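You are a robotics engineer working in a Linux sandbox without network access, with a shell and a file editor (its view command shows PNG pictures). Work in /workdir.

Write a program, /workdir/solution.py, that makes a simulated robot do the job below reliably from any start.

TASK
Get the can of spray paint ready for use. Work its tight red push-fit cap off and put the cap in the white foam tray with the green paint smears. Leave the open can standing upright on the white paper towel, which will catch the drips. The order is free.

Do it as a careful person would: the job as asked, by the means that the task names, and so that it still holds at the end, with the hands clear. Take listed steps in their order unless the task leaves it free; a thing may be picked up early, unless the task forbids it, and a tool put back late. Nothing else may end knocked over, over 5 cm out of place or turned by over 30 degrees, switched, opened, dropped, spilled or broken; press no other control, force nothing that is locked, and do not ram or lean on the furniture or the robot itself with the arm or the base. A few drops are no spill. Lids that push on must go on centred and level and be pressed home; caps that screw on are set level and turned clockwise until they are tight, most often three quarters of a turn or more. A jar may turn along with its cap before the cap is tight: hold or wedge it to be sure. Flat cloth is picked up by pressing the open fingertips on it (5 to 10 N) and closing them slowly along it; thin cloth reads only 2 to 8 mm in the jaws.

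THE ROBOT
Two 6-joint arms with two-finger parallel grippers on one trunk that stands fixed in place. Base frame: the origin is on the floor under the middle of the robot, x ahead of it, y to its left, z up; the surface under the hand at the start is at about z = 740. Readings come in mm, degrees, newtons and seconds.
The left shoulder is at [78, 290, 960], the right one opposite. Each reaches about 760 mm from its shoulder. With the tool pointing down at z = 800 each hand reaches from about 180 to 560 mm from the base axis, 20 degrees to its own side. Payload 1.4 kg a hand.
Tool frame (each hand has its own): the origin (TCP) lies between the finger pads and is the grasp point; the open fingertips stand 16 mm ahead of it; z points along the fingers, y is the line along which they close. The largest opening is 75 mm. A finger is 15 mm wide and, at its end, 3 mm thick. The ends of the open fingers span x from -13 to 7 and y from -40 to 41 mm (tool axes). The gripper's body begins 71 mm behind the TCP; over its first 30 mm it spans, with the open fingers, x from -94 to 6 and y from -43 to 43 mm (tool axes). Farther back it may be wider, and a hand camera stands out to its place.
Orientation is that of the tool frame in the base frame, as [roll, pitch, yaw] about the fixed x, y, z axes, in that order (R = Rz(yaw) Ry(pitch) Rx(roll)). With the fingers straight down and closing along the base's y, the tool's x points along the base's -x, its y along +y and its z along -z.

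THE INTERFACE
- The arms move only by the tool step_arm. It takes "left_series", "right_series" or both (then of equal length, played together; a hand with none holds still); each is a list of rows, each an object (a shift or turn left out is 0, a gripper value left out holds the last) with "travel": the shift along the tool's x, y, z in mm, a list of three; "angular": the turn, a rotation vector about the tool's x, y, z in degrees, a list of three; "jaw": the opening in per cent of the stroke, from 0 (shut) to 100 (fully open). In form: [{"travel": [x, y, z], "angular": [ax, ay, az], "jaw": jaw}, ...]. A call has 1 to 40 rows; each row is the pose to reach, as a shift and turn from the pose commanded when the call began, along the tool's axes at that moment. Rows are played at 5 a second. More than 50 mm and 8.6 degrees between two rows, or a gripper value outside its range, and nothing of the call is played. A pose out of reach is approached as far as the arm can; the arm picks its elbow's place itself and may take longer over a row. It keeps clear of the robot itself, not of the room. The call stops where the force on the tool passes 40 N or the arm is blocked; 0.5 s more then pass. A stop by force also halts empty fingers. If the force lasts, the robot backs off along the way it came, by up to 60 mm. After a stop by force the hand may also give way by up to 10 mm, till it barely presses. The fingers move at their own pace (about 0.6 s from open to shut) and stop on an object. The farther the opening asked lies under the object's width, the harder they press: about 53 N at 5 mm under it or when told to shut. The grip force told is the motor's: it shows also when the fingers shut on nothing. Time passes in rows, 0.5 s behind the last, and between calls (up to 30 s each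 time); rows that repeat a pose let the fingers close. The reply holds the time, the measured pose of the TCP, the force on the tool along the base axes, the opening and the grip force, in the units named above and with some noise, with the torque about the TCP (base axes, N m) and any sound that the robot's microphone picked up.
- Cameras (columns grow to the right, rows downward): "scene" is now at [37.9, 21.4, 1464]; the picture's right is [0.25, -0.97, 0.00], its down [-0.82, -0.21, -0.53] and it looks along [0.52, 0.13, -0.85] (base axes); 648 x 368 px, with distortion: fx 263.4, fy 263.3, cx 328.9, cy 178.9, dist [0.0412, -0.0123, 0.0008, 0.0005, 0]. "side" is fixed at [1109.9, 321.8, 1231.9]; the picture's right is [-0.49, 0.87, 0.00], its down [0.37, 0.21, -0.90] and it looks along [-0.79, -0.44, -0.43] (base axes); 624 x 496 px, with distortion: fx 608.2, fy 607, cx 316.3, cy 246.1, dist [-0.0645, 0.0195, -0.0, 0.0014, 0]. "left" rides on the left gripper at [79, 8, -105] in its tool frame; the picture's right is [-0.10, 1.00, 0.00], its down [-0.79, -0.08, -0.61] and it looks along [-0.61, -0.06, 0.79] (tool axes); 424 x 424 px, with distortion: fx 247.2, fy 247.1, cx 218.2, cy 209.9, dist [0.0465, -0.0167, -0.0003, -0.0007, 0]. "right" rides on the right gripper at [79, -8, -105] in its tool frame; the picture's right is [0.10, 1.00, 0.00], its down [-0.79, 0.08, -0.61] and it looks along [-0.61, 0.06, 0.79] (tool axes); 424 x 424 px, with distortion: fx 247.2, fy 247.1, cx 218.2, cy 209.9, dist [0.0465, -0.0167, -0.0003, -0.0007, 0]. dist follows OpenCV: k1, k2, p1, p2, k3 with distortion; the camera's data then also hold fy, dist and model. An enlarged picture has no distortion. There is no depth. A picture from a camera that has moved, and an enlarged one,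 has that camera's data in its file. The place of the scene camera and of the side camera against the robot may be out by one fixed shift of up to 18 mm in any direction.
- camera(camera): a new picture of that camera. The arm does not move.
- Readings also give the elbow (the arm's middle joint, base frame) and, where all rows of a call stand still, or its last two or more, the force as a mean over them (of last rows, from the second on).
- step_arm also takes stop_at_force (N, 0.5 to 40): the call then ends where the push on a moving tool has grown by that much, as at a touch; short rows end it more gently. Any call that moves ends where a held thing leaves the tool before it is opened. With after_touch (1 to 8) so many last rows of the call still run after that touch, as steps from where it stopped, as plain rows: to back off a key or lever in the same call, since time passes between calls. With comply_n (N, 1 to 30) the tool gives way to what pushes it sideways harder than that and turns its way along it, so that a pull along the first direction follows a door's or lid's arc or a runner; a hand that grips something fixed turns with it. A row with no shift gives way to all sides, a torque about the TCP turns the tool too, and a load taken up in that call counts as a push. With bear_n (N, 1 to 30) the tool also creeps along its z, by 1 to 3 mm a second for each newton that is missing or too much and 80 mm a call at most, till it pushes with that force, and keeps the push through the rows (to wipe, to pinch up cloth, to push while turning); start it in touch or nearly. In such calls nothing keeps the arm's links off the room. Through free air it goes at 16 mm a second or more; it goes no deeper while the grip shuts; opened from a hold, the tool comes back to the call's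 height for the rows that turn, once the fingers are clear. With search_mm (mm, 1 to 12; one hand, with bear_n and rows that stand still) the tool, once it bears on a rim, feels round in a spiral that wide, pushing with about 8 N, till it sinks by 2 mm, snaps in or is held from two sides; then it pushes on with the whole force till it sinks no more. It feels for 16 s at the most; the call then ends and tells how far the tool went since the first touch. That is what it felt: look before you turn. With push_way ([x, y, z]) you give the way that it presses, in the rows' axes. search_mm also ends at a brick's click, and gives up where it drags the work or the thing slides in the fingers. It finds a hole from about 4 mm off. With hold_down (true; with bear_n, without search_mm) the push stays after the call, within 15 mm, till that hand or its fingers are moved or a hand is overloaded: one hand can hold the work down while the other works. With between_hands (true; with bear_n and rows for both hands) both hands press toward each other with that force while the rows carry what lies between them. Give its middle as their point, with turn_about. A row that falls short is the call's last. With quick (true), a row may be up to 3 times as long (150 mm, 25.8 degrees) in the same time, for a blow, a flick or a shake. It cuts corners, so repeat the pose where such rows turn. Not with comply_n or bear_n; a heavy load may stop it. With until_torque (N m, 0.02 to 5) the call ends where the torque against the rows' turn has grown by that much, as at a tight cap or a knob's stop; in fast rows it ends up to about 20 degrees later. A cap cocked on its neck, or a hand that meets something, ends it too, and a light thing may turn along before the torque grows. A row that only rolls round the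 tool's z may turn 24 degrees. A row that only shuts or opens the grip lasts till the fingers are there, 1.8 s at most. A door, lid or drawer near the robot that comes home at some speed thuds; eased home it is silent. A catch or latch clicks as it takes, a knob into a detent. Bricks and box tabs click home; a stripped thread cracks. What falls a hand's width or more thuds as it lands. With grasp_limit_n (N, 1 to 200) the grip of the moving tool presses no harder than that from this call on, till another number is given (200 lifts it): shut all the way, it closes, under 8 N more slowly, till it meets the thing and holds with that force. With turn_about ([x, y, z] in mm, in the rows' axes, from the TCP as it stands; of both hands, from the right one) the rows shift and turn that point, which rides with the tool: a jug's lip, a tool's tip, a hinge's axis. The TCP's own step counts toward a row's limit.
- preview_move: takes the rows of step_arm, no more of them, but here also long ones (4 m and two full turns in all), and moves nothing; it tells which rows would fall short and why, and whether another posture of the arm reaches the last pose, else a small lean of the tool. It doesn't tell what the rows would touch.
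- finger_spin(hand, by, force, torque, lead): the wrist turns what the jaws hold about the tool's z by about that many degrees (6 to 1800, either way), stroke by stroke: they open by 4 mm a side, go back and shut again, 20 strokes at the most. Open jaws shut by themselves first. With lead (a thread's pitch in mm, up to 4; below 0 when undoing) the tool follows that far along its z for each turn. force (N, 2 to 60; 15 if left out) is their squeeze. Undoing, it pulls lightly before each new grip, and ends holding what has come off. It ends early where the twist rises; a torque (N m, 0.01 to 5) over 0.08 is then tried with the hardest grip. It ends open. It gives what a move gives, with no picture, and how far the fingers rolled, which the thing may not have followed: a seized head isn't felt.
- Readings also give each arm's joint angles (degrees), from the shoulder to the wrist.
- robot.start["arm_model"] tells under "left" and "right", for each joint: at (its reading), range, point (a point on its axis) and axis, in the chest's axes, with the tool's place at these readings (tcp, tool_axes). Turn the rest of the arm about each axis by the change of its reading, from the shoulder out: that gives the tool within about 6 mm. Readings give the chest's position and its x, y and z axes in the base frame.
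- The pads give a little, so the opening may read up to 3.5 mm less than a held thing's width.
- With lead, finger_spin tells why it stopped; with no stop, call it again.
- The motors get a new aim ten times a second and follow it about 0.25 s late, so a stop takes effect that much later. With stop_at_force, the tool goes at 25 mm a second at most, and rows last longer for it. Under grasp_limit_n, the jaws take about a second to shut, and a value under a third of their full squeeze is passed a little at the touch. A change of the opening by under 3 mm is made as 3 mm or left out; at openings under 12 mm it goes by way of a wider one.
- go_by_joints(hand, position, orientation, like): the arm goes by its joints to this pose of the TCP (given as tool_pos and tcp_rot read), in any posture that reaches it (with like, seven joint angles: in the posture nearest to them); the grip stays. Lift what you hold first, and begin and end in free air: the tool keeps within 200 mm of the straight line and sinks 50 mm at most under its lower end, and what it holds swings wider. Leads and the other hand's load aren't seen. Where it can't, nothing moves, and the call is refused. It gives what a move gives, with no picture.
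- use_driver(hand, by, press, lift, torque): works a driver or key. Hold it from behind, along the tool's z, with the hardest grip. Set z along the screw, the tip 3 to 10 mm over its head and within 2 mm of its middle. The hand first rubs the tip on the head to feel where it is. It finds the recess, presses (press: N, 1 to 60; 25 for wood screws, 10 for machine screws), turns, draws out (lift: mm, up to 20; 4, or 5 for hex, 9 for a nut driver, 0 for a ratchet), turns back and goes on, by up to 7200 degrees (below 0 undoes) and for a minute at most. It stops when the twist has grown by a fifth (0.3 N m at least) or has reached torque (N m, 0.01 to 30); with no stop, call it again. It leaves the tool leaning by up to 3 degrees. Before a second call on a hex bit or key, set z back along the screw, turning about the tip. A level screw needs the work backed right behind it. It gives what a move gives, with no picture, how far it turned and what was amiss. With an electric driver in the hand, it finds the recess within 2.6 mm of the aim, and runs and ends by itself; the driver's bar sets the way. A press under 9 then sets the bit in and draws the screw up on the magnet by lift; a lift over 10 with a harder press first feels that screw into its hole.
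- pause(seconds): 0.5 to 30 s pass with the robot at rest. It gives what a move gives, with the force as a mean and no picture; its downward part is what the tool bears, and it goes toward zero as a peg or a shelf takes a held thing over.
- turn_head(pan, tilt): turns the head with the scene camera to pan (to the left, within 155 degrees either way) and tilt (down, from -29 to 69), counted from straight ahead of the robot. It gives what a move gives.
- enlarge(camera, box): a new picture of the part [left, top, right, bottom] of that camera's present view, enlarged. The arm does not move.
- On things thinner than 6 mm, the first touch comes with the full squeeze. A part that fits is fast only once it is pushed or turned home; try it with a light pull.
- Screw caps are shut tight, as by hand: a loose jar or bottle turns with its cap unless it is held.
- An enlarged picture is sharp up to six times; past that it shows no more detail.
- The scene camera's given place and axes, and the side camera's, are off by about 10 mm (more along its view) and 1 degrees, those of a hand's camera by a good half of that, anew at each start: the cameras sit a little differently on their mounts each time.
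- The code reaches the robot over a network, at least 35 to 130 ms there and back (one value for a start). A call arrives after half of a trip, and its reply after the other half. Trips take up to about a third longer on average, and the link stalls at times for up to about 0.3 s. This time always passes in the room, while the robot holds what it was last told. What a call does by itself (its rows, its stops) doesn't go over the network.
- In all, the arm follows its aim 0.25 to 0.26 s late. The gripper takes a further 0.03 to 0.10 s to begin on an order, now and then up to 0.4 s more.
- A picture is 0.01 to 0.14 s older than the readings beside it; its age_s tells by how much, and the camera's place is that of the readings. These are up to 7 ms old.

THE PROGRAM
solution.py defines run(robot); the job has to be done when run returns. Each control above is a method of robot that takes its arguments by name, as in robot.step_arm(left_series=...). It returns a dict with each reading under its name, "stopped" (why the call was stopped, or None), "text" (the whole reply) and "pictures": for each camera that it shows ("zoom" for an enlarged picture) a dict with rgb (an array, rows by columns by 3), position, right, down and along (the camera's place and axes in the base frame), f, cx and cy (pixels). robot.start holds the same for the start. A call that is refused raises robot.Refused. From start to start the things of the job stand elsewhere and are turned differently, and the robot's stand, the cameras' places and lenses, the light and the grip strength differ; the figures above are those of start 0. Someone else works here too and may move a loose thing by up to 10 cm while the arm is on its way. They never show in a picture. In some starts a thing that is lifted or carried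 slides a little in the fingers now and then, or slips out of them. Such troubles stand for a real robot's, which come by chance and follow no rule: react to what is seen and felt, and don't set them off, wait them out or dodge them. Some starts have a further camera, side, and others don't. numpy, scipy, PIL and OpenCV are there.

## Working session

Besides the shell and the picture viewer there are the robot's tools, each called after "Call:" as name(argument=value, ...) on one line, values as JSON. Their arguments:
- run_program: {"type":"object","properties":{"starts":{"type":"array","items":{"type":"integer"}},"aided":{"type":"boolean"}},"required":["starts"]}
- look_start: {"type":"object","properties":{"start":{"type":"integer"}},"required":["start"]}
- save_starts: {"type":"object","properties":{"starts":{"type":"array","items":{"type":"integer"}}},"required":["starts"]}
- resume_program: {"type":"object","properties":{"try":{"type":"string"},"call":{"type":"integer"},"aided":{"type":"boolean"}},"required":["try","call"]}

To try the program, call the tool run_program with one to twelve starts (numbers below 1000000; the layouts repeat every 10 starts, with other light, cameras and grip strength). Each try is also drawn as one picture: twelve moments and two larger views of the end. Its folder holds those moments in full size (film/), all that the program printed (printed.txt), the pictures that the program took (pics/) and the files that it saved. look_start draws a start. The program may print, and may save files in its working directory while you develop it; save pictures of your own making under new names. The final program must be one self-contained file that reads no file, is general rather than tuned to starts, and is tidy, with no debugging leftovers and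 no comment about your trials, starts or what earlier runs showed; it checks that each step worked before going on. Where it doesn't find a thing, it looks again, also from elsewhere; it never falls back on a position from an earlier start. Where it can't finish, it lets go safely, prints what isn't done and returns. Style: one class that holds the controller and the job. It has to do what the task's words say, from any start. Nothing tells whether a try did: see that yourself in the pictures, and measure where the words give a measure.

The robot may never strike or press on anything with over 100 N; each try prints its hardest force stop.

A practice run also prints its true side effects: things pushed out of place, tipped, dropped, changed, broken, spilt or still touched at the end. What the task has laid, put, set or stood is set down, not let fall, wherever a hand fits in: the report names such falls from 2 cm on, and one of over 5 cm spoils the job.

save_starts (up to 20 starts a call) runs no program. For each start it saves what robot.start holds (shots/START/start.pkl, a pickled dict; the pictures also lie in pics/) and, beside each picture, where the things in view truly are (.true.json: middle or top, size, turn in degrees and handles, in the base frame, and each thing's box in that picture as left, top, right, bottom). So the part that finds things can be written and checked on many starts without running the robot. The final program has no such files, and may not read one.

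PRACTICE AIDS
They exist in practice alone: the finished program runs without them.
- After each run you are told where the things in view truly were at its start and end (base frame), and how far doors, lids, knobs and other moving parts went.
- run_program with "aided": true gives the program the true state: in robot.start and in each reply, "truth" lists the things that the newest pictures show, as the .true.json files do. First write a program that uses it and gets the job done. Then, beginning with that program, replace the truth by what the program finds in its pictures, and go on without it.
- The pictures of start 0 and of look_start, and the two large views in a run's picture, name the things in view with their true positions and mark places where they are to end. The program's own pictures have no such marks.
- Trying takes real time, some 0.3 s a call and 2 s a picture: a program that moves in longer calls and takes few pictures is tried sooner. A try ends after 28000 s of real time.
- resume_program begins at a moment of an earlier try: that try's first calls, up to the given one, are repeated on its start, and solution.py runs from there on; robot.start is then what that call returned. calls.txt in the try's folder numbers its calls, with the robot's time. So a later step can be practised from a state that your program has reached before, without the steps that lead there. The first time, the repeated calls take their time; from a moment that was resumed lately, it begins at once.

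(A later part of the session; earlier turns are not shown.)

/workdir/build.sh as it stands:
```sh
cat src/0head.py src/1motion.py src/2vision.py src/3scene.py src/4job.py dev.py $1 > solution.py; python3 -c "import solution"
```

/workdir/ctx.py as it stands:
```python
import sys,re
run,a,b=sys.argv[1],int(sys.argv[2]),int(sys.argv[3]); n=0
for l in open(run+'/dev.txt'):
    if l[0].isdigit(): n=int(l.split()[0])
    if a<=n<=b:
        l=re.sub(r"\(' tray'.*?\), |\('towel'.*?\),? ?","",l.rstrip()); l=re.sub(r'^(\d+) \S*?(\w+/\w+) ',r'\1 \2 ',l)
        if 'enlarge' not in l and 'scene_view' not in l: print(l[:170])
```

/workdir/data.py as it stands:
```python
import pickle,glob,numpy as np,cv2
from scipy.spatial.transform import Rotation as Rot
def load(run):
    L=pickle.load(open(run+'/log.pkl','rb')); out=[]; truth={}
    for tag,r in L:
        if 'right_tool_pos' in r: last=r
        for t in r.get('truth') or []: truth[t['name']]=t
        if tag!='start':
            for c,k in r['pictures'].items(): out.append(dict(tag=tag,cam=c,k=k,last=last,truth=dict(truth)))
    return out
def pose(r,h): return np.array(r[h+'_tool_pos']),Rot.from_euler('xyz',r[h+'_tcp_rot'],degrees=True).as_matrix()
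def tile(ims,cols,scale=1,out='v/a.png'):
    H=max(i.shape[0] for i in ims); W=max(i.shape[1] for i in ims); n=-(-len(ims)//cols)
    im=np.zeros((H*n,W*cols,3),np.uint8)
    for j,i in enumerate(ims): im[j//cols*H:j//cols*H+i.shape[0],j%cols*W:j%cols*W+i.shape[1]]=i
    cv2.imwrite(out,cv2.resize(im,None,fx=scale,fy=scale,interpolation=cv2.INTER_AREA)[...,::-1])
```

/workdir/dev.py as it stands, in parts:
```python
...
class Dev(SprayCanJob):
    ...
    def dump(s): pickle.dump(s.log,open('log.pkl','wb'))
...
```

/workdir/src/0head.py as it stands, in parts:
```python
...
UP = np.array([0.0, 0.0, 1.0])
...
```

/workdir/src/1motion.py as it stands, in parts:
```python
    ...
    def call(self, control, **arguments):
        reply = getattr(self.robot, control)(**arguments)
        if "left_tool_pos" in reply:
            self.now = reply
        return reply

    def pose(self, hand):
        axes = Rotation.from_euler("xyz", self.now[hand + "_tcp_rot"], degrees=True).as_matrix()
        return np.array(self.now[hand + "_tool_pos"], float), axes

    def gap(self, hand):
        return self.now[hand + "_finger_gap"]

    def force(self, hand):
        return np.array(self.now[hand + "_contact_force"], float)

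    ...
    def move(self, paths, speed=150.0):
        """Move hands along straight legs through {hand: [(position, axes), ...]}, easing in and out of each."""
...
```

```bash
cd /workdir && python3 summ.py runs/030_start49 runs/030_start47 runs/030_start52 | cut -c1-170 | grep -v "can't find"; n=$(grep -B3 -m1 SETBACK runs/030_start49/dev.txt | grep -o "^[0-9]*" | tail -1); python3 ctx.py runs/030_start49 $((n-8)) $((n+10))
```

```text
== runs/030_start49
   21 hover 1 2
   21 # SETBACK the can has slid in the right hand
   29 survey can moved [-8 -4 -1] 0
   138 uncap/carry_can/set_down t 224.2   stopped in row 2 (right hand): the force on the tool passed its limit at 40 N (the readings are fro
   end 352 can-towel [321 557  29] 90 cap-tray [ 36 -17  29] 21 slid 21:41/0.66 131:5/0.98 133:5/0.98 135:5/0.97 white Not done: the cap is not seen to be off; the can is
== runs/030_start47
   22 hover 0 1
   22 # SETBACK the can has slid in the right hand
   29 survey can moved [-9 -8  0] 0
   47 hover 0 1
   47 # SETBACK the can has slid in the right hand
   83 uncap/carry_cap/set_jaw/set_jaw t 141.7    heard:thud
   86 hover 2 4
   86 # SETBACK the can has slid in the right hand
   86 # SETBACK the cap has left the left hand
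   97 survey can moved [-13  -2  -2] 0
   122 hover 0 0
   122 # SETBACK the can has slid in the right hand
   end 199 can-towel [-219  132   88] 0 cap-tray [132 166 162] 0 slid 22:50/0.76 47:70/0.66 86:38/0.84 122:45/0.84 white Not done: the can is not seen upright on the towe
== runs/030_start52
   21 hover 0 1
   21 # SETBACK the can has slid in the right hand
   28 survey can moved [-12  -9   0] 0
   58 # SETBACK the left hand can't reach its place
   low 72 move_can/take camera right  85 0.75
   97 survey towel moved [-15  32   0]
   end 146 can-towel [ 5  3 89] 0 cap-tray [-1  0 19] 0 slid 21:54/0.87 82:0/0.81 84:0/0.77 86:0/0.75 88:0/0.72 white Done.
13 move_can/take camera right [('y can', [664, 80, 830], 0), ('lid', [664, 80, 913], 0)]
   # fit 85 [676.3, 80.4, 835.3] [-0.3, 1.3] 0.95
14 move_can/take t 23.5 | R [636.4  55.2 852.1] [-174.   76. -143.] F[-3. -3.  1.] g75.0/0
15 move_can/take camera right [('y can', [664, 80, 830], 0), ('lid', [664, 80, 913], 0)]
   # fit 50 [674.9, 80.3, 836.8] [0.2, 1.9] 0.92
16 move_can/take t 25.7 | R [650.5  67.  843.6] [-174.   75. -143.] F[-7. -5.  2.] g75.0/0
17 move_can/take t 27.3 | R [674.1  80.5 836.4] [-175.   74. -143.] F[-7. -4.  2.] g75.0/0
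   # left over [-0.5, -0.6, 0.5]
18 set_jaw/set_jaw t 28.7 | R [674.   81.1 836.8] [-174.   74. -143.] F[-7. -5.  2.] g65.2/57
   # bias [20.0, 13.3, -11.2] [1.2, 1.5]
19 note_label/label camera right [('y can', [664, 79, 830], 0), ('lid', [664, 80, 913], 0)]
20 carry_can/hop t 32.6 | R [683.   86.3 888. ] [-173.   79. -141.] F[-6. -3.  2.] g63.1/57
21 check_slide/label camera right [('y can', [663, 81, 831], 2), ('lid', [661, 79, 914], 2)]
   # slid 41 0.66
   # SETBACK the can has slid in the right hand
22 park/set_down t 33.9 | R [680.   84.3 887.8] [-172.   79. -140.] F[10.  5. -0.] g63.1/57
23 park/set_down t 35.1 | R [678.1  82.1 886.2] [-173.   77. -142.] F[2. 1. 0.] g63.1/57
24 park/set_down t 36.4 | R [677.7  81.8 885.8] [-173.   76. -142.] F[-3. -2. -0.] g63.1/57
   # down 27.8 False
25 set_jaw/set_jaw t 37.8 | R [672.8  79.  873.7] [-174.   73. -143.] F[3. 3. 0.] g75.0/0
26 park t 40.2 | R [597.8  32.3 914.1] [-175.   71. -143.] F[ 5.  2. -1.] g75.0/0
27 park t 41.6 | R [595.9  29.4 995.6] [-175.   73. -143.] F[-3. -1. -3.] g75.0/0
28 park t 46.2 | R [ 279.9 -426.5 1031.5] [178.  11. 159.] F[-3.  2. -2.] g75.0/0
29 survey turn_head None [('y can', [655, 77, 830], 0), ]
   # red 7077.46 ('capped', [646.0, 64.0], 0.94) ('open', [645.0, 64.0], 0.89) ('cap', [809.0, 92.0], 0.4)
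   # tray 1.2 [355.9, -169.8, 740.0]
   # towel 1.22 [714.7, -101.1, 740.0]
   # spot [505.0, 39.0, 740.0]
```

View /workdir/runs/030_start49/film.png

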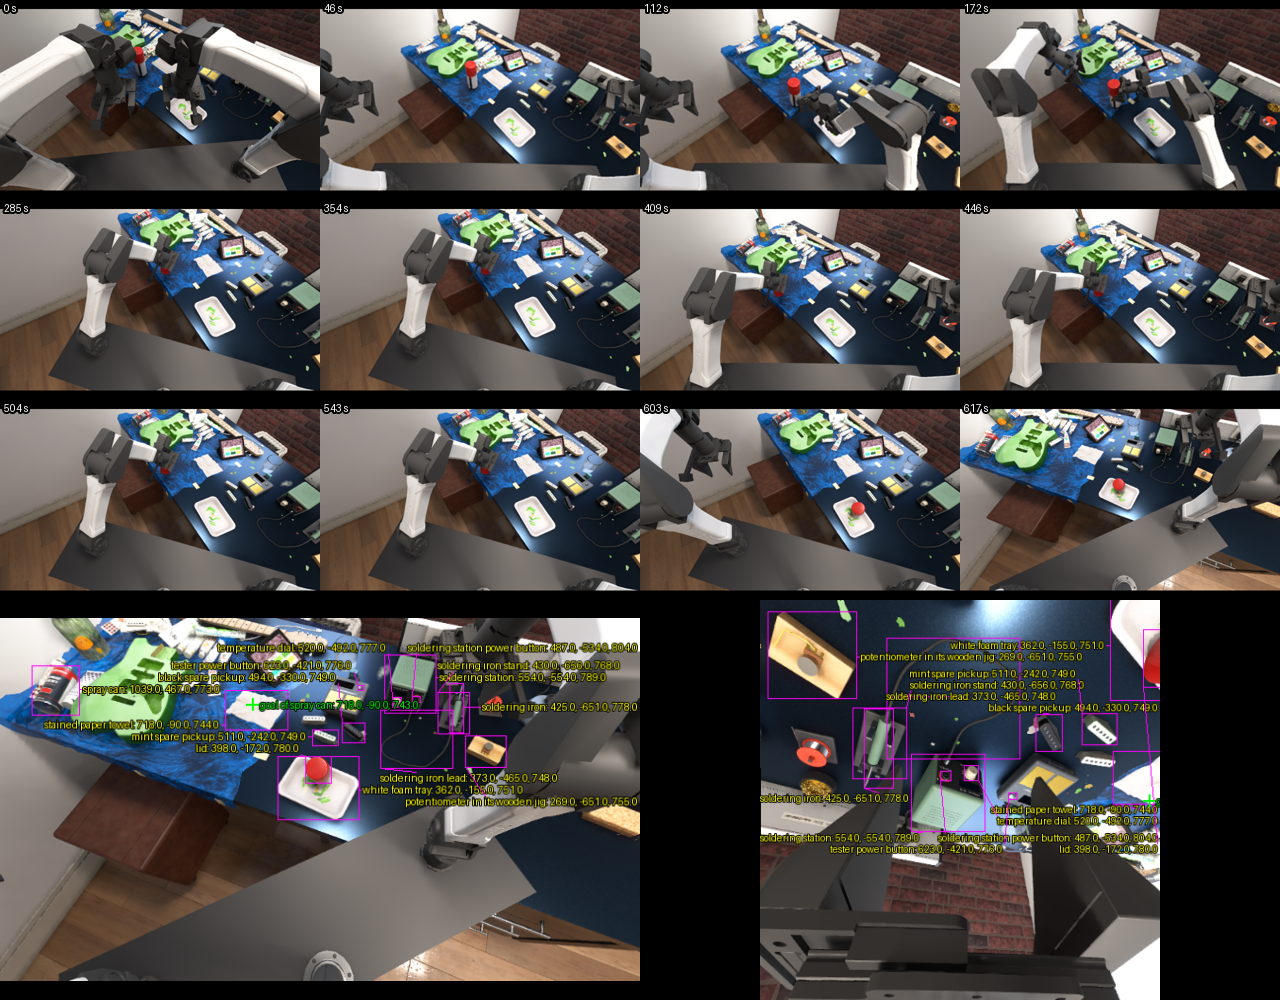

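```bash
cd /workdir && python3 ctx.py runs/030_start49 126 146; grep -n "^13[6-9]\|^14[0-2]" runs/030_start49/calls.txt | cut -c1-260; python3 - <<'E'
import pickle
L=pickle.load(open('/workdir/runs/030_start49/log.pkl','rb'))
for i in (137,138,139): print(i,L[i][1]['text'][:900].replace('\n',' | '),'\n')
E
grep "spot\|bias" runs/030_start49/dev.txt | head -12
```

```text
126 carry_can/hop t 209.1 | R [586.    7.5 861.5] [-174.   76. -144.] F[-1.  0. -0.] g65.0/57
127 check_slide/label camera right [('y can', [573, 7, 860], 1), ('lid', [575, 153, 811], 4)]
   # slid 1 0.98
128 carry_can/hop t 211.9 | R [619.9 -18.1 859. ] [-174.   76. -148.] F[-6. -2.  2.] g65.0/57
129 check_slide/label camera right [('y can', [607, -18, 858], 0), ('lid', [575, 154, 811], 4)]
   # slid 1 0.98
130 carry_can/hop t 214.8 | R [655.9 -41.6 859.1] [-174.   76. -151.] F[-4. -1. -2.] g64.8/57
131 check_slide/label camera right [('y can', [643, -42, 853], 1), ('lid', [575, 154, 810], 4)]
   # slid 5 0.98
132 carry_can/hop t 217.8 | R [693.  -65.1 868.7] [-172.   76. -153.] F[-8. -2. -0.] g64.8/57
133 check_slide/label camera right [('y can', [680, -65, 863], 2), ('lid', [574, 154, 810], 4)]
   # slid 5 0.98
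134 carry_can/hop t 220.7 | R [726.2 -90.3 860.8] [-173.   75. -156.] F[-5. -1. -1.] g64.8/57
135 check_slide/label camera right [('y can', [713, -91, 855], 1), ('lid', [574, 154, 810], 4)]
   # slid 5 0.97
136 carry_can/set_down t 222.1 | R [727.  -90.  847.9] [-173.   75. -156.] F[-12.  -3.  -0.] g64.8/57
137 carry_can/set_down t 223.3 | R [728.3 -89.4 839.4] [-173.   76. -156.] F[-3. -1. -2.] g64.8/57
138 carry_can/set_down t 224.2 | R [722.  -67.  845.4] [ 160.   77. -176.] F[-6. -4.  0.] g2.9/0 stopped in row 2 (right hand): the force on the tool passed its limit at 
   # down 16.0 True
139 set_jaw/set_jaw t 225.8 | R [720.  -61.1 844.9] [ 160.   77. -175.] F[-2. -1.  0.] g74.8/0
140 park t 228.2 | R [640.6 -95.8 885.2] [ 161.   76. -175.] F[ 5.  3. -2.] g74.8/0
141 park t 229.8 | R [638.6 -96.2 997. ] [ 161.   77. -174.] F[-0.  0. -2.] g74.8/0
142 park t 234.0 | R [ 280.5 -428.6 1031.7] [179.  11. 160.] F[-2.  2. -4.] g74.8/0
143 survey turn_head None [('y can', [1039, 467, 773], 90), ('lid', [574, 155, 809], 4)]
   # red 1345.56 ('capped', [433.0, 90.0], 0.28) ('open', [476.0, 86.0], 0.48) ('cap', [595.0, 153.0], 0.44)
   # red 1045.13 ('capped', [828.0, 354.0], 0.22) ('open', [961.0, 358.0], 0.35) ('cap', [1080.0, 435.0], 0.4)
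136:136 222.1 s step_arm
137:137 223.3 s step_arm
138:138 224.2 s step_arm
139:139 225.8 s step_arm
140:140 228.2 s step_arm
141:141 229.8 s step_arm
142:142 234.0 s step_arm
137 t: 223.3 | left_tool_pos: [574.8, 148.2, 829.4] | left_tcp_rot: [176.9, 45.9, 160.6] | left_contact_force: [-1.3, -0.3, 2.6] | left_torque: [0.01, 0.07, 0.0] | left_finger_gap: 64.1 | left_gripper_force: 57.1 | left_joint angles: [17.0, 38.4, 0.0, 98.8, -3.2, 91.4, -1.7] | left_elbow: [236.0, 245.9, 1167.0] | right_tool_pos: [728.3, -89.4, 839.4] | right_tcp_rot: [-173.1, 76.0, -156.3] | right_contact_force: [-2.7, -1.1, -1.5] | right_torque: [-0.07, 0.1, -0.01] | right_finger_gap: 64.8 | right_gripper_force: 56.6 | right_joint angles: [17.9, 65.8, 0.0, 68.6, -30.5, 91.3, -1.4] | right_elbow: [308.0, -219.9, 1068.1] | right joints allow a turn about the tool's z of: [110.0, -110.0] | chest position: [0.1, -0.0, 960.1] | chest axes: [[1.0, 0.0, -0.0001], [0.0, 1.0, 0.0], [0.0001, 0.0, 1.0]] | head pan, tilt: [0.0, 55.0] 

138 t: 224.2 | left_tool_pos: [574.8, 148.1, 829.7] | left_tcp_rot: [176.9, 45.9, 160.6] | left_contact_force: [-0.4, 0.2, 0.3] | left_torque: [-0.01, -0.03, 0.0] | left_finger_gap: 64.1 | left_gripper_force: 56.8 | left_joint angles: [17.0, 38.4, 0.0, 98.8, -3.1, 91.4, -1.7] | left_elbow: [236.0, 245.9, 1167.0] | right_tool_pos: [722.0, -67.0, 845.4] | right_tcp_rot: [159.9, 77.1, -176.0] | right_contact_force: [-5.8, -4.1, 0.3] | right_torque: [0.17, 0.01, 0.14] | right_finger_gap: 2.9 | right_gripper_force: 0.1 | right_joint angles: [17.6, 65.9, 0.0, 68.7, -32.3, 83.2, 3.0] | right_elbow: [309.0, -221.2, 1068.0] | right joints allow a turn about the tool's z of: [110.0, -120.0] | chest position: [0.0, -0.1, 960.1] | chest axes: [[1.0, -0.0001, 0.0], [0.0001, 1.0, 0.0001], [0.0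, -0.0001, 1.0]] | head pan, tilt: [0.0, 55.0] | heard: thud, thud, thud | stops so far: 1, the hardest at 40 N | stopped in row 2 (right hand): the force on th 

139 t: 225.8 | left_tool_pos: [574.8, 148.2, 829.6] | left_tcp_rot: [176.9, 45.9, 160.6] | left_contact_force: [0.1, -0.6, -0.9] | left_mean force: [-0.03, 0.2, 0.22] | left_torque: [0.0, 0.01, -0.01] | left_finger_gap: 64.1 | left_gripper_force: 56.5 | left_joint angles: [17.0, 38.4, 0.0, 98.8, -3.1, 91.4, -1.7] | left_elbow: [236.0, 245.9, 1167.0] | right_tool_pos: [720.0, -61.1, 844.9] | right_tcp_rot: [160.3, 77.0, -175.4] | right_contact_force: [-1.6, -1.2, 0.2] | right_mean force: [-1.4, -0.73, 0.06] | right_torque: [0.03, -0.01, -0.01] | right_finger_gap: 74.8 | right_gripper_force: 0.0 | right_joint angles: [18.2, 65.9, 0.0, 68.7, -32.3, 83.6, 3.0] | right_elbow: [308.1, -218.8, 1067.9] | right joints allow a turn about the tool's z of: [110.0, -120.0] | chest position: [0.0, -0.0, 960.1] | chest axes: [[1.0, 0.0, 0.0], [0.0, 1.0, 0.0], [0.0, 0.0, 1.0]] | head pan, tilt: [0.0, 55.0] | stops so far: 1, the hardest at 40 N 

   # spot [505.0, 39.0, 740.0]
   # bias [20.0, 13.3, -11.2] [1.2, 1.5]
   # spot [505.0, 39.0, 740.0]
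   # bias [22.9, 12.4, -10.5] [0.5, 1.9]
   # spot [505.0, 39.0, 740.0]
   # bias [13.0, 11.4, -11.0] [0.2, 1.7]
   # spot [502.0, 39.0, 740.0]
   # bias [18.0, 17.4, -8.3] [0.2, -0.7]
   # bias [12.2, 3.4, 9.6] [-3.4, -2.5]
```

```bash
cd /workdir && cat > e14.py <<'E'

def run(robot):
    J=Dev(robot); h='right'
    def t(tag):
        r=J.call('camera',camera='right')
        c=[x for x in r['truth'] if x['name']=='spray can']
        print(tag,J.now['t'],J.pose(h)[0],J.gap(h),J.force(h),c and (c[0]['centre'],c[0]['tilt']),J.now.get('heard',''))
    J.call('pause',seconds=2); t('pause')
    J.call('enlarge',camera='scene',box=[330,70,450,170])
    for i in range(8):
        p,a=J.pose(h); J.call('step_arm',right_series=[{'travel':(a.T@[0,0,-4]).tolist()}]); t(i)
    J.call('enlarge',camera='scene',box=[330,70,450,170])
    J.dump()
E
sh build.sh e14.py
```

```text
(no output)
```

Call:
resume_program(try="030_start49", call=137, aided=true)

```text
start 49: the program ran to its end; ended at 233 s after 20 calls; force stops 0; side effects: spray can is still touched; spray can/cap is still touched; picture: runs/031_start49/film.png
truly, at the start (base frame, mm): spray can middle [664.0, 80.0, 830.0], turned 83.0 degrees; white foam tray middle [367.0, -161.0, 751.0], turned 38.0 degrees; stained paper towel middle [729.0, -88.0, 742.0], its own corners [[756.0, 14.0, 741.0], [625.0, -101.0, 741.0], [704.0, -191.0, 741.0], [835.0, -75.0, 741.0]], 100% lying open; mint spare pickup middle [511.0, -242.0, 749.0], turned -141.0 degrees; lid middle [664.0, 80.0, 913.0], turned 83.0 degrees; black spare pickup middle [494.0, -330.0, 749.0], turned -159.0 degrees
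truly, at the end (base frame, mm): spray can middle [730.0, -86.0, 834.0], turned 8.0 degrees; white foam tray middle [367.0, -161.0, 751.0], turned 38.0 degrees; stained paper towel middle [735.0, -96.0, 743.0], its own corners [[773.0, 0.0, 745.0], [632.0, -95.0, 747.0], [702.0, -193.0, 742.0], [838.0, -94.0, 745.0]], 98% lying open; lid middle [574.0, 154.0, 809.0], turned 154.0 degrees; large ribbed tube cap middle [824.0, 0.0, 759.0], turned 35.0 degrees; leaf green paint tube middle [878.0, -77.0, 751.0], turned 35.0 degrees; light copper paint tube middle [867.0, -3.0, 771.0], turned 35.0 degrees; small fluted tube cap middle [830.0, 48.0, 763.0], turned 35.0 degrees; turquoise paint tube middle [842.0, 28.0, 747.0], turned -131.0 degrees; tablet middle [869.0, -220.0, 780.0], turned -154.0 degrees; mars black paint tube middle [867.0, 54.0, 757.0], turned -140.0 degrees; folded tablet cover middle [867.0, -221.0, 764.0], turned -154.0 degrees; pine green paint tube middle [937.0, -78.0, 748.0], turned 36.0 degrees; cream spare pickup middle [584.0, -239.0, 749.0], turned -118.0 degrees; big black-capped titanium white paint tube middle [936.0, -18.0, 765.0], turned -141.0 degrees; small smooth tube cap middle [875.0, 89.0, 755.0], turned 44.0 degrees
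truly, parts that move: soldering station power button slides from 0 (shut) to 2 (open) mm: -0 at the start, -0 to -0 on the way, -0 at the end; temperature dial turns from 0 (shut) to 270 (open) degrees: 135 at the start, 135 to 135 on the way, 135 at the end; tester power button slides from 0 (shut) to 2 (open) mm: -0 at the start, -0 to -0 on the way, -0 at the end
pause 225.9 [728.3 -89.6 839.2] 64.8 [-5.8 -1.4 -1.8] ([716.0, -90.0, 833.0], 2) 
0 226.8 [729.4 -89.3 837.4] 64.8 [-4.  -0.4 -0.6] ([717.0, -90.0, 832.0], 2) 
1 227.8 [735.1 -87.5 844.5] 64.8 [-5.3 -1.3 -0.9] ([724.0, -87.0, 839.0], 6) 
2 228.6 [734.3 -87.8 838.5] 64.8 [-8.1 -1.3 -0.6] ([723.0, -88.0, 833.0], 6) 
3 229.5 [735.4 -87.5 838.6] 64.8 [-7.4 -1.8  0.6] ([724.0, -87.0, 833.0], 6) 
4 230.4 [735.9 -86.9 838.6] 64.8 [-6.5 -1.7  1.3] ([725.0, -87.0, 833.0], 7) 
5 231.3 [738.3 -86.2 838.6] 64.8 [-8.2 -3.   1. ] ([727.0, -86.0, 834.0], 8) 
6 232.2 [739.7 -85.8 838.6] 64.8 [-7.7 -1.5  0.5] ([729.0, -86.0, 834.0], 8) 
7 233.1 [740.6 -85.5 838.5] 64.8 [-9.5 -2.6  2.3] ([730.0, -86.0, 834.0], 9)
```

```bash
cd /workdir && python3 ctx.py runs/030_start52 84 97; cat > kick.py <<'E'
import pickle,glob,sys,numpy as np
np.set_printoptions(precision=1,suppress=True)
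n=0
for run in sorted(sum((glob.glob('runs/'+p) for p in sys.argv[1:]),[])):
    try: L=pickle.load(open(run+'/log.pkl','rb'))
    except Exception: continue
    T={}; prev=None; seq=[]; tw=None
    for i,(tag,r) in enumerate(L):
        for t in r.get('truth') or []: T[t['name']]=t
        if 'right_tool_pos' not in r: continue
        p=np.array(r['right_tool_pos'])
        if 'set_down' in tag and 'put_cap' not in tag and 'stained paper towel' in T and np.linalg.norm(p[:2]-T['stained paper towel']['centre'][:2])<90:
            seq.append(p-prev); tw=T['stained paper towel']['centre']; at=i
        elif seq and 'survey' in tag and r.get('truth'):
            n+=1; s=np.array(seq); d=np.array(T['stained paper towel']['centre'])-tw
            if s[:-1,2].max()>1 or np.abs(s[:-1,:2]).max()>4.5 or np.abs(d).max()>2.5: print(run[5:],at,'towel',d,'can-towel',np.array(T['spray can']['centre'])-tw,'dz',s[:,2],'dxy',np.hypot(*s[:,:2].T))
            seq=[]
        prev=p
print(n,'set-downs')
E
python3 kick.py '02[1-9]*' '03*'
```

```text
84 check_slide/label camera right [('y can', [566, 5, 863], 2), ('lid', [585, 38, 987], 15)]
   # slid 0 0.77
85 carry_can/hop t 138.1 | R [625.8   7.6 916.5] [-177.   82. -147.] F[-22.   7.   0.] g61.9/57
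86 check_slide/label camera right [('y can', [604, 4, 868], 2), ('lid', [622, 38, 1000], 25)]
   # slid 0 0.75
87 carry_can/hop t 141.3 | R [ 724.5 -178.3  899.7] [169.  78. 167.] F[-2.  0. -1.] g61.5/56
88 check_slide/label camera right [('y can', [699, -174, 851], 4), ('lid', [533, 44, 968], 2)]
   # slid 0 0.72
89 carry_can/set_down t 144.5 | R [681.4 -79.8 882.7] [162.  80. 179.] F[ 5.  2. -6.] g61.5/56
90 carry_can/set_down t 145.7 | R [678.6 -70.9 883.2] [ 170.   80. -172.] F[-0.  0. -2.] g61.5/56
91 carry_can/set_down t 146.8 | R [677.8 -72.  881. ] [ 172.   81. -170.] F[ 1.  0. -0.] g61.5/56
92 carry_can/set_down t 148.0 | R [678.9 -73.3 880.3] [ 172.   82. -170.] F[-5. -2.  2.] g61.5/56
   # down 27.6 True
93 set_jaw/set_jaw t 149.3 | R [679.9 -72.6 884.1] [ 171.   83. -171.] F[-3. -1. -0.] g74.5/0
94 park t 151.7 | R [600.7 -98.6 933.4] [ 169.   84. -173.] F[ 7.  2. -3.] g74.5/0
95 park t 153.0 | R [598.  -97.9 998.5] [ 172.   83. -170.] F[ 0. -1. -3.] g74.5/0
96 park t 157.2 | R [ 280.3 -429.5 1033.5] [179.  11. 160.] F[-2.  3. -1.] g74.5/0
97 survey turn_head None [('y can', [657, -81, 830], 0), ('lid', [532, 44, 967], 1)]
021_start10 72 towel [0. 0. 0.] can-towel [ 1. -3. 89.] dz [-14.3  -8.2  -0.1  -0.9  -0.2  13. ] dxy [6.7 2.4 1.1 0.2 0.3 4.4]
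021_start13 74 towel [0. 0. 0.] can-towel [-3. -5. 89.] dz [-16.1  -8.9  -8.3  -0.1  -0.4  -0.6   3.4] dxy [6.6 3.8 0.9 1.6 0.8 0.7 0.8]
021_start19 73 towel [0. 0. 0.] can-towel [-16. -21.  89.] dz [-13.   -9.2  -2.2   0.3  -0.6   7.3] dxy [8.  2.  2.5 1.1 0.8 3. ]
023_start22 74 towel [0. 0. 0.] can-towel [18.  6. 89.] dz [-12.1 -12.1  -8.   -1.   -0.9   0.    5.8] dxy [5.2 1.7 1.3 2.1 1.4 0.6 2. ]
023_start24 74 towel [0. 0. 0.] can-towel [ 8.  1. 89.] dz [-17.7 -10.9  -4.8   0.2   0.1  -1.1   2.9] dxy [8.3 2.6 3.7 1.3 0.4 0.6 1. ]
023_start25 74 towel [0. 0. 0.] can-towel [10.  6. 89.] dz [-14.8  -9.8  -5.6  -0.1  -0.7  -0.5   3.7] dxy [6.9 3.5 1.2 0.5 0.6 0.5 1.4]
023_start27 75 towel [0. 0. 0.] can-towel [-5. -5. 88.] dz [-13.3 -14.8  -0.1   0.7  -0.7   2. ] dxy [9.7 1.6 4.1 3.7 1.  1.2]
023_start28 74 towel [0. 0. 0.] can-towel [-8.  0. 89.] dz [-18.  -10.5  -5.   -0.1  -0.3  -0.7   4.7] dxy [6.  2.8 2.2 1.6 0.4 0.2 1.9]
023_start30 73 towel [0. 0. 0.] can-towel [ 7.  6. 89.] dz [-18.1 -10.5   0.7   0.   -0.2   3.6] dxy [8.3 2.8 3.1 1.1 0.5 1. ]
023_start31 74 towel [0. 0. 0.] can-towel [ -8. -10.  88.] dz [-17.4  -9.6  -1.1  -0.3  -1.    4.5] dxy [8.4 5.2 2.4 0.5 0.5 2.4]
030_start49 139 towel [0. 0. 0.] can-towel [321. 557.  29.] dz [-12.9  -8.5   6.   -0.5] dxy [ 0.9  1.4 23.3  6.2]
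030_start52 93 towel [0. 0. 0.] can-towel [ 13. -25.  88.] dz [-17.    0.5  -2.2  -0.7   3.8] dxy [107.5   9.3   1.4   1.7   1.2]
38 set-downs
```

```bash
cd /workdir && cat > e14.py <<'E'

def run(robot):
    J=Dev(robot); h='right'; rng=np.random.default_rng(1)
    def t():
        J.call('camera',camera='right')
        return np.array(J.truth['spray can']['centre']),J.truth['spray can']['tilt'],np.array(J.truth['stained paper towel']['centre'])
    p0,A=J.pose(h); c0,_,w0=t(); off=p0-c0; kicks=0
    for k in range(36):
        c,tilt,w=t(); off=J.pose(h)[0]-c
        goal=np.r_[w[:2]+rng.uniform(-22,22,2),856]+off
        J.move({h:[(goal+25*UP,A),(goal,A)]},70); c,tilt0,w=t()
        z=J.pose(h)[0][2]; lag=0; S=[]
        for _ in range(12):
            p=J.pose(h)[0]; st=J.move({h:[(np.r_[goal[:2],z-10],A)]},50); q=J.pose(h)[0]; S.append(q-p)
            sunk,z=z-q[2],q[2]; lag=0 if sunk>5 else lag+10-sunk
            if st or lag>26: break
        c2,tilt,w2=t(); S=np.array(S)
        bad=S[:,2].max()>1.5 or np.abs(w2-w).max()>2 or st or tilt>4
        kicks+=bool(bad)
        print(k,'KICK' if bad else '',(c2-w)[:2],c2[2],tilt0,tilt,*((w2-w,S[:,2],st) if bad else ()),end=' | ')
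        if J.gap(h)<55: break
        p=J.pose(h)[0]; J.move({h:[(p+85*UP,A),(p+58*UP,A)]},70)
        if J.gap(h)<55: break
    print('kicks',kicks)
    J.dump()
E
sh build.sh e14.py; grep -n "hop t" runs/029_start39/dev.txt | tail -1 | cut -c1-60
```

```text
124:83 uncap/put_can/carry_can/hop t 135.8 | R [737.2 -90.1 
```

Call:
resume_program(try="030_start49", call=135, aided=true)

```text
start 49: the program ran to its end; ended at 644 s after 378 calls; force stops 0; side effects: paper towel was pushed out of place; spray can is still touched; spray can/cap is still touched; picture: runs/032_start49/film.png
truly, at the start (base frame, mm): spray can middle [664.0, 80.0, 830.0], turned 83.0 degrees; white foam tray middle [367.0, -161.0, 751.0], turned 38.0 degrees; stained paper towel middle [729.0, -88.0, 742.0], its own corners [[756.0, 14.0, 741.0], [625.0, -101.0, 741.0], [704.0, -191.0, 741.0], [835.0, -75.0, 741.0]], 100% lying open; mint spare pickup middle [511.0, -242.0, 749.0], turned -141.0 degrees; lid middle [664.0, 80.0, 913.0], turned 83.0 degrees; black spare pickup middle [494.0, -330.0, 749.0], turned -159.0 degrees
truly, at the end (base frame, mm): spray can middle [497.0, -135.0, 861.0], turned 9.0 degrees; white foam tray middle [357.0, -166.0, 751.0], turned 35.0 degrees; stained paper towel middle [516.0, -130.0, 742.0], its own corners [[425.0, -76.0, 741.0], [498.0, -234.0, 744.0], [607.0, -184.0, 740.0], [536.0, -27.0, 742.0]], 100% lying open; lid middle [573.0, 156.0, 803.0], turned 153.0 degrees; mint spare pickup middle [511.0, -242.0, 749.0], turned -141.0 degrees; cream spare pickup middle [584.0, -239.0, 749.0], turned -118.0 degrees; black spare pickup middle [494.0, -330.0, 749.0], turned -159.0 degrees; small fluted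 tube cap middle [830.0, 48.0, 763.0], turned 35.0 degrees; large ribbed tube cap middle [824.0, 0.0, 759.0], turned 35.0 degrees; coil tester middle [631.0, -376.0, 758.0], turned -135.0 degrees; small smooth tube cap middle [875.0, 89.0, 755.0], turned 44.0 degrees; turquoise paint tube middle [842.0, 28.0, 747.0], turned -131.0 degrees; mars black paint tube middle [867.0, 54.0, 757.0], turned -140.0 degrees; light copper paint tube middle [867.0, -3.0, 771.0], turned 35.0 degrees; tester power button middle [623.0, -421.0, 776.0], slid to -0.0 (shut 0.0, open 2.0); sap green paint tube middle [911.0, 52.0, 748.0], turned 44.0 degrees
truly, parts that move: soldering station power button slides from 0 (shut) to 2 (open) mm: -0 at the start, -0 to -0 on the way, -0 at the end; temperature dial turns from 0 (shut) to 270 (open) degrees: 135 at the start, 135 to 135 on the way, 135 at the end; tester power button slides from 0 (shut) to 2 (open) mm: -0 at the start, -0 to -0 on the way, -0 at the end
0  [ 7. 19.] 831.0 0 3 | 1  [-9. 23.] 832.0 1 3 | 2  [-3.  0.] 831.0 1 3 | 3 KICK [20. -3.] 831.0 1 3 [ 0.  0. -1.] [  2.2 -10.2 -13.6   0.2   0.2  -0.4] None | 4  [  8. -19.] 831.0 1 3 | 5  [18.  2.] 831.0 1 3 | 6  [ 0. 14.] 832.0 1 4 | 7  [-3.  3.] 832.0 2 4 | 8 KICK [-8. -3.] 832.0 2 5 [0. 0. 0.] [-8.8 -8.9 -4.8  0.2 -0.4  0.1] None | 9 KICK [-7. -7.] 832.0 3 5 [0. 1. 0.] [-8.9 -7.8  0.1 -0.5 -0.2] None | 10 KICK [18. -7.] 832.0 2 5 [-1. -1. -1.] [-8.2 -7.1 -0.1 -1.1 -0.6] None | 11 KICK [ 8. 22.] 832.0 3 5 [0. 1. 0.] [ -7.4 -11.3  -8.3  -0.1  -0.4  -0.3] None | 12 KICK [28. 14.] 832.0 1 5 [0. 0. 0.] [-8.1 -5.2 -1.5 -0.3 -0.3] None | 13 KICK [10. -8.] 832.0 3 5 [ 0.  0. -1.] [ -9.4 -11.6  -2.7   0.3  -0.7] None | 14 KICK [-6. 22.] 832.0 2 5 [0. 0. 0.] [ -4.3 -11.   -6.1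   0.   -0.3  -0.5] None | 15 KICK [  9. -13.] 832.0 2 5 [0. 0. 0.] [-9.  -7.5 -2.5 -0.3 -0.3] None | 16  [14. 13.] 832.0 1 4 | 17  [12. 21.] 832.0 1 4 | 18  [-12.   6.] 832.0 3 4 | 19 KICK [  8. -16.] 832.0 2 5 [ 1.  0. -1.] [-9.1 -6.5 -0.2 -0.7 -0.2] None | 20 KICK [17. 17.] 832.0 3 6 [ 0.  1. -1.] [-8.3 -2.2 -7.2  0.1 -0.5 -0.1] None | 21 KICK [14. -6.] 832.0 3 6 [0. 0. 0.] [ -9.3 -10.4  -7.7   0.4   0.   -0.6] None | 22 KICK [24.  2.] 832.0 2 5 [0. 0. 0.] [-9.7 -5.2 -3.5  0.  -0.4] None | 23 KICK [ 9. 15.] 833.0 5 7 [0. 0. 0.] [-9.8 -9.1 -1.9 -0.7 -0.1] None | 24 KICK [-6. 19.] 833.0 5 7 [0. 0. 0.] [-11.2 -10.6  -1.9  -0.1  -0.1] None | 25 KICK [19. 15.] 833.0 3 7 [0. 0. 0.] [-5.5 -8.6 -6.3  0.  -0.4 -0.4] None | 26 KICK [-3. 18.] 833.0 4 7 [1. 1. 0.] [ -9.2 -10.3  -0.8   0.   -0.3] None | 27 KICK [ -4. -14.] 833.0 4 7 [ 1.  0. -1.] [-10.2  -9.4   0.4  -0.4  -0.5] None | 28 KICK [27. 21.] 833.0 4 7 [-1.  0.  0.] [ -5.7 -10.3 -10.5  -0.2  -0.1  -0.4] None | 29 KICK [28.  3.] 833.0 4 7 [0. 0. 0.] [ -9.2 -10.4  -4.5   0.   -0.3  -0.3] None | 30 KICK [  2. -17.] 833.0 4 7 [0. 0. 0.] [-9.  -9.7  0.  -0.4 -0.2] None | 31 KICK [18. 13.] 833.0 3 7 [0. 0. 0.] [-8.4 -9.3 -0.1 -0.4 -0.2] None | 32 KICK [25. -4.] 833.0 4 7 [0. 0. 0.] [-9.9 -9.9 -4.   0.  -0.6 -0.3] None | 33 KICK [0. 9.] 833.0 4 7 [0. 0. 0.] [-9.8 -9.6 -1.1 -0.1 -0.2] None | 34 KICK [24. 25.] 832.0 3 7 [ 0.  0. -1.] [-7.6 -8.9 -6.5 -0.1  0.  -0.7] None | 35 KICK [-4.  6.] 833.0 4 7 [0. 0. 0.] [-10.1  -9.8   0.6  -0.4  -0.3] None | kicks 26
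```

```bash
cd /workdir && for r in 48 50 51; do echo "== $r"; n=$(grep -m1 "^[0-9]* move_cap" runs/030_start$r/dev.txt | cut -d' ' -f1); python3 ctx.py runs/030_start$r $((n-5)) $((n+13)) | grep -v "# t\|camera"; done; python3 summ.py runs/030_start50 | grep moved
```

```text
== 48
112 park t 182.2 | R [ 279.8 -429.2 1032.5] [179.  11. 160.] F[-3.  3. -4.] g74.5/0
113 survey turn_head None [('y can', [688, -118, 830], 1), ]
   # red 3715.09 ('capped', [614.0, 96.0], 0.28) ('open', [668.0, 104.0], 0.54) ('cap', [770.0, 109.0], 1.0)
   # red 1198.28 ('capped', [647.0, -92.0], 0.41) ('open', [700.0, -105.0], 0.99) ('cap', [811.0, -120.0], 0.4)
   # on can [2.7, 4.6]
   # on cap [401.4, -227.4]
117 move_cap/take t 192.1 | L [613.8 156.5 842.7] [-180.   48.  166.] F[-11.   3.   2.] g75.0/0
   # fit 160 [765.6, 89.9, 778.6] [-1.9, 0.1] 0.82
119 move_cap/take t 194.1 | L [640.5 122.  832.2] [179.  45. 164.] F[-8.  2. -0.] g75.0/0
   # fit 130 [763.4, 90.6, 778.1] [-2.3, 0.6] 0.81
121 move_cap/take t 196.1 | L [681.  110.4 801.6] [180.  44. 164.] F[-10.   3.   0.] g75.0/0
   # fit 85 [763.0, 92.3, 777.5] [-1.7, 0.9] 0.78
123 move_cap/take t 197.6 | L [700.7 106.2 789.3] [180.  44. 165.] F[-7.  2.  1.] g75.0/0  left hand out of reach, approached as far as the arm can:row 3 (row 3: the arm 
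   # fit 50 [769.9, 91.5, 788.3] [-2.0, -0.3] 0.78
125 move_cap/take t 199.0 | L [701.2 106.3 792.1] [-180.   44.  165.] F[-2.  1.  1.] g75.0/0  left hand out of reach, approached as far as the arm can:row 2 (row 2: the a
   # SETBACK the left hand can't reach its place
126 park t 201.4 | L [631.9 128.2 851.1] [180.  42. 165.] F[ 7. -3.  0.] g75.0/0
127 park t 203.2 | L [ 631.2  128.8 1018.9] [-180.   46.  165.] F[ 4. -0.  3.] g75.0/0
128 park t 207.2 | L [ 282.1  427.9 1027.6] [ 180.    9. -160.] F[ 1. -2. -0.] g75.0/0
129 survey turn_head None [('y can', [688, -118, 830], 1), ]
== 50
107 park t 172.4 | L [ 279.3  425.6 1033.4] [-180.   11. -160.] F[-3. -3. -4.] g74.9/0
108 survey turn_head None [('y can', [710, -85, 830], 0), ]
   # red 3122.77 ('capped', [368.0, 22.0], 0.29) ('open', [465.0, 16.0], 0.53) ('cap', [466.0, 16.0], 0.93)
   # red 1038.0 ('capped', [663.0, -70.0], 0.4) ('open', [710.0, -79.0], 0.98) ('cap', [823.0, -97.0], 0.4)
   # on can [-8.7, 11.0]
   # on cap [137.6, -1.8]
112 move_cap/take t 181.9 | L [336.6 109.7 844.9] [-179.   48.  146.] F[0. 2. 4.] g74.9/0
   # fit 160 [475.5, 2.3, 781.1] [-6.1, 3.6] 0.99
114 move_cap/take t 183.8 | L [360.5  82.8 816.6] [179.  48. 144.] F[-2.  3.  1.] g74.9/0
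   # fit 130 [474.0, 1.9, 781.0] [-4.6, 2.4] 0.9
116 move_cap/take t 185.6 | L [405.2  50.1 800.8] [179.  48. 144.] F[-3.  3.  0.] g74.9/0
   # fit 85 [470.7, 1.8, 779.7] [-3.9, 3.0] 0.84
118 move_cap/take t 187.4 | L [429.7  31.2 788.9] [180.  47. 145.] F[-4.  4.  2.] g74.9/0
   # fit 50 [470.1, 1.2, 777.7] [-0.0, 0.7] 0.85
120 move_cap/take t 189.1 | L [447.4  16.6 784. ] [-179.   42.  146.] F[-6.  5.  2.] g74.9/0
121 move_cap/take t 190.7 | L [469.9   1.2 777.4] [-179.   42.  146.] F[-3.  2.  2.] g74.9/0
   # left over [-0.3, 0.1, -0.1]
122 set_jaw/set_jaw t 192.5 | L [469.6   1.6 777.3] [-179.   42.  146.] F[-3.  2.  1.] g55.7/50
   # SETBACK the left hand has missed its grip
123 set_jaw/set_jaw t 193.9 | L [469.5   1.7 777.3] [-179.   42.  146.] F[-4.  3.  1.] g74.7/0
124 park t 196.2 | L [417.7  38.3 846. ] [-179.   42.  146.] F[ 3. -1. -2.] g74.7/0
125 park t 198.2 | L [416.9  41.7 994.6] [-179.   41.  146.] F[ 0.  1. -2.] g74.7/0
== 51
103 park t 171.1 | L [ 279.5  426.  1026. ] [-179.   10. -160.] F[-3. -4. -3.] g74.6/0
104 survey turn_head None [('y can', [651, -83, 830], 0), ('lid', [373, -259, 773], 90)]
   # red 4786.59 ('capped', [307.0, -196.0], 0.31) ('open', [371.0, -260.0], 0.29) ('cap', [377.0, -264.0], 0.6)
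   # red 550.1 ('capped', [608.0, -76.0], 0.31) ('open', [655.0, -85.0], 0.91) ('cap', [735.0, -99.0], 0.3)
   # on can [1.2, 5.8]
   # on cap [-139.9, 38.9]
108 move_cap/take t 178.7 | R [ 246.7 -355.5  933.8] [177.  30. 173.] F[ 2. -3.  4.] g75.0/0  right hand out of reach, approached as far as the arm can:row 6 (row 6: the 
   # fit 160 [390.8, -247.8, 796.8] [11.8, 16.3] 0.7
110 move_cap/take t 179.9 | R [ 246.2 -355.3  933.2] [177.  30. 173.] F[ 1. -2.  2.] g75.0/0  right hand out of reach, approached as far as the arm can:row 1 (row 1: the 
   # fit 130 [384.2, -251.9, 803.8] [15.2, 18.8] 0.78
112 move_cap/take t 181.2 | R [ 246.1 -355.2  933.2] [177.  30. 173.] F[ 1. -2.  2.] g75.0/0  right hand out of reach, approached as far as the arm can:row 1 (row 1: the 
   # fit 85 [382.8, -252.3, 804.9] [15.9, 18.8] 0.77
114 move_cap/take t 182.4 | R [ 246.1 -355.2  933.1] [177.  30. 173.] F[-0. -2.  3.] g75.0/0  right hand out of reach, approached as far as the arm can:row 1 (row 1: the 
   # fit 50 [381.2, -253.0, 806.0] [16.3, 18.9] 0.77
116 move_cap/take t 183.9 | R [ 246.1 -355.1  933. ] [177.  30. 173.] F[ 1. -2.  2.] g75.0/0  right hand out of reach, approached as far as the arm can:row 2 (row 2: the 
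   # SETBACK the right hand can't reach its place
117 park t 186.3 | R [ 194.9 -352.6 1016.1] [177.  30. 173.] F[ 1.  2. -2.] g75.0/0
118 park t 188.1 | R [ 280.4 -428.4 1030.4] [180.  11. 160.] F[-3.  2. -3.] g75.0/0
119 survey turn_head None [('y can', [651, -83, 830], 0), ('lid', [373, -259, 773], 90)]
   # red 4780.18 ('capped', [309.0, -197.0], 0.28) ('open', [371.0, -260.0], 0.29) ('cap', [377.0, -264.0], 0.63)
   117 move_cap/take  tray moved [-76 -53   0]
```

```bash
cd /workdir && cat > /tmp/a.py <<'E'
import sys; sys.path.insert(0,'/workdir')
from data import *
ims=[]
for run in ('030_start48','030_start50','030_start51'):
    D=load('runs/'+run); i=[j for j,p in enumerate(D) if 'move_cap' in p['tag']][0]
    sc=[p for p in D[:i] if p['cam']=='scene'][-1]
    ims.append(sc['k']['rgb'][:,130:554]); ims+=[p['k']['rgb'] for p in D[i:] if 'move_cap' in p['tag']][:4:1][::1][:3]
tile(ims,4,0.75)
E
python3 /tmp/a.py
```

```text
(no output)
```

View /workdir/v/a.png

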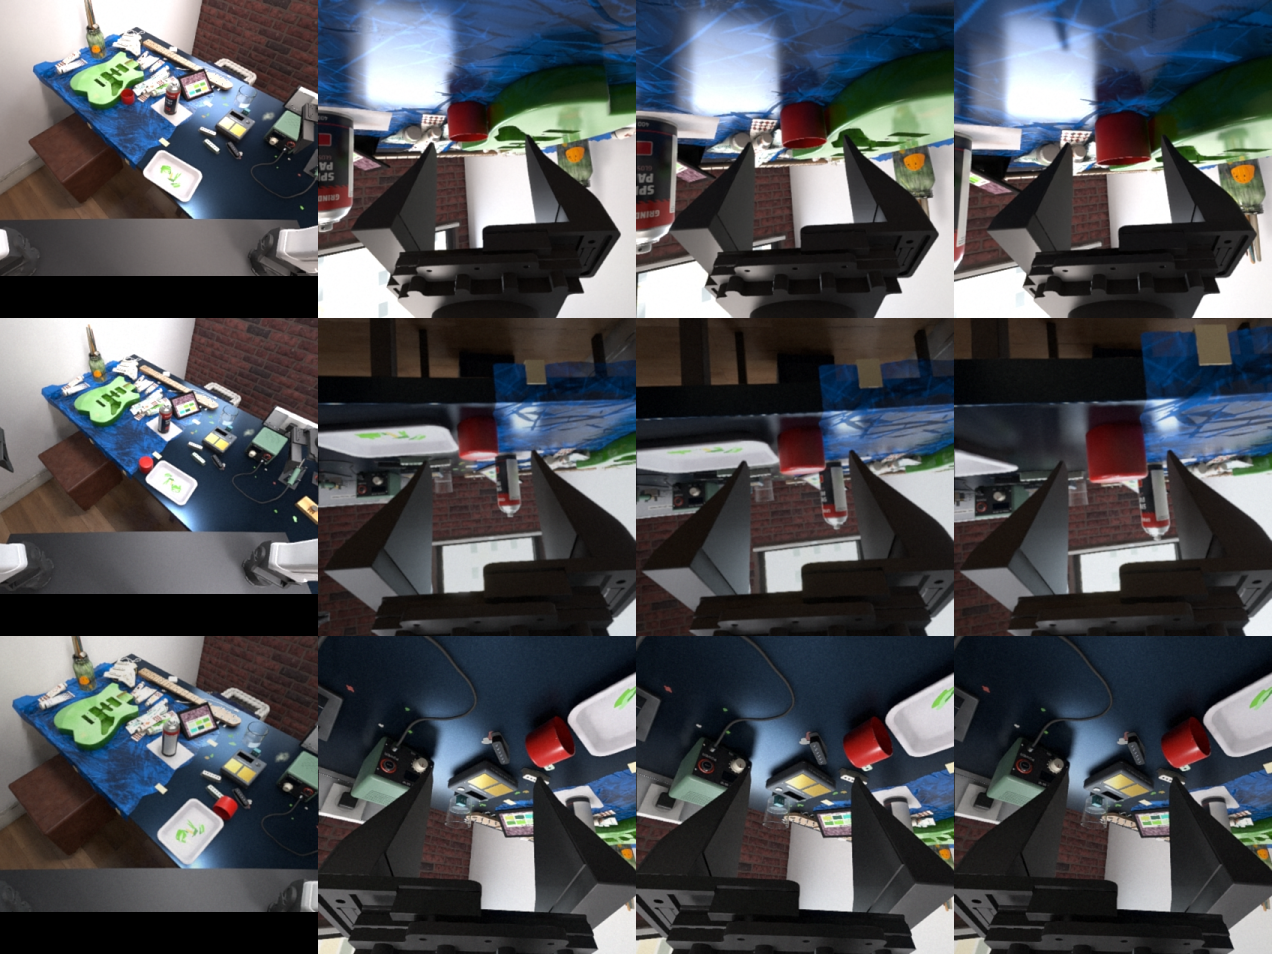

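```bash
cd /workdir && python3 - <<'E'
import re,glob,numpy as np,pickle,collections
Q=collections.defaultdict(list)
for f in glob.glob('runs/02[1-9]*/dev.txt')+glob.glob('runs/030*/dev.txt'):
    last=''
    for l in open(f):
        m=re.search(r'# fit (\d+) .* ([\d.]+)$',l)
        if m and 'move_cap' not in last: Q[(last.split()[3] if len(last.split())>3 else '',int(m[1])>150,m[1] if int(m[1])<=150 else 'far')].append((float(m[2]),f[5:16]))
        if l[0].isdigit(): last=l
for k in sorted(Q): v=sorted(Q[k]); print(k,len(v),v[:3],v[len(v)//2][0])
for run in sorted(glob.glob('runs/028*')+glob.glob('runs/029*')):
    L=pickle.load(open(run+'/log.pkl','rb')); d=[]; g=[]
    for tag,r in L:
        if 'left_tool_pos' in r: last=r
        for t in r.get('truth') or []:
            if t['name']=='lid' and 55<last['left_finger_gap']<70 and last['left_tool_pos'][2]<850 and 'put_cap' not in tag and abs(last['left_tcp_rot'][1])<60: d.append(last['left_tool_pos'][2]-t['centre'][2]); g.append(last['left_finger_gap'])
    print(run[-2:],np.ptp(d).round(),g[0],g[-1],end=' | ')
E
```

```text
('left', False, '130') 44 [(0.87, '030_start50'), (0.88, '030_start49'), (0.9, '029_start40')] 0.96
('left', False, '50') 44 [(0.76, '030_start50'), (0.8, '029_start40'), (0.82, '029_start35')] 0.96
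('left', False, '85') 44 [(0.85, '029_start40'), (0.86, '030_start50'), (0.9, '029_start35')] 0.97
('left', True, 'far') 44 [(0.84, '028_start33'), (0.89, '028_start34'), (0.9, '024_start23')] 0.95
('right', False, '130') 108 [(0.86, '021_start21'), (0.87, '021_start21'), (0.89, '029_start40')] 0.96
('right', False, '50') 108 [(0.32, '021_start21'), (0.76, '029_start40'), (0.8, '023_start29')] 0.92
('right', False, '85') 108 [(0.75, '030_start52'), (0.78, '029_start36'), (0.82, '029_start40')] 0.95
('right', True, 'far') 108 [(0.86, '021_start21'), (0.86, '029_start36'), (0.87, '021_start21')] 0.98
23 1.0 64.8 64.8 | 26 1.0 65.0 65.0 | 29 1.0 65.0 65.0 | 32 1.0 64.5 64.5 | 33 1.0 64.1 63.8 | 34 1.0 64.8 64.8 | 35 1.0 63.9 63.9 | 36 1.0 64.6 64.6 | 37 1.0 64.6 64.6 | 38 1.0 64.3 64.3 | 39 1.0 65.0 65.0 | 40 1.0 64.8 64.8 | 41 1.0 63.8 63.8 | 42 1.0 63.8 63.8 | 43 1.0 65.0 65.0 | 44 1.0 64.9 64.9 | 45 1.0 64.3 64.3 | 46 1.0 65.0 65.0 | 
```

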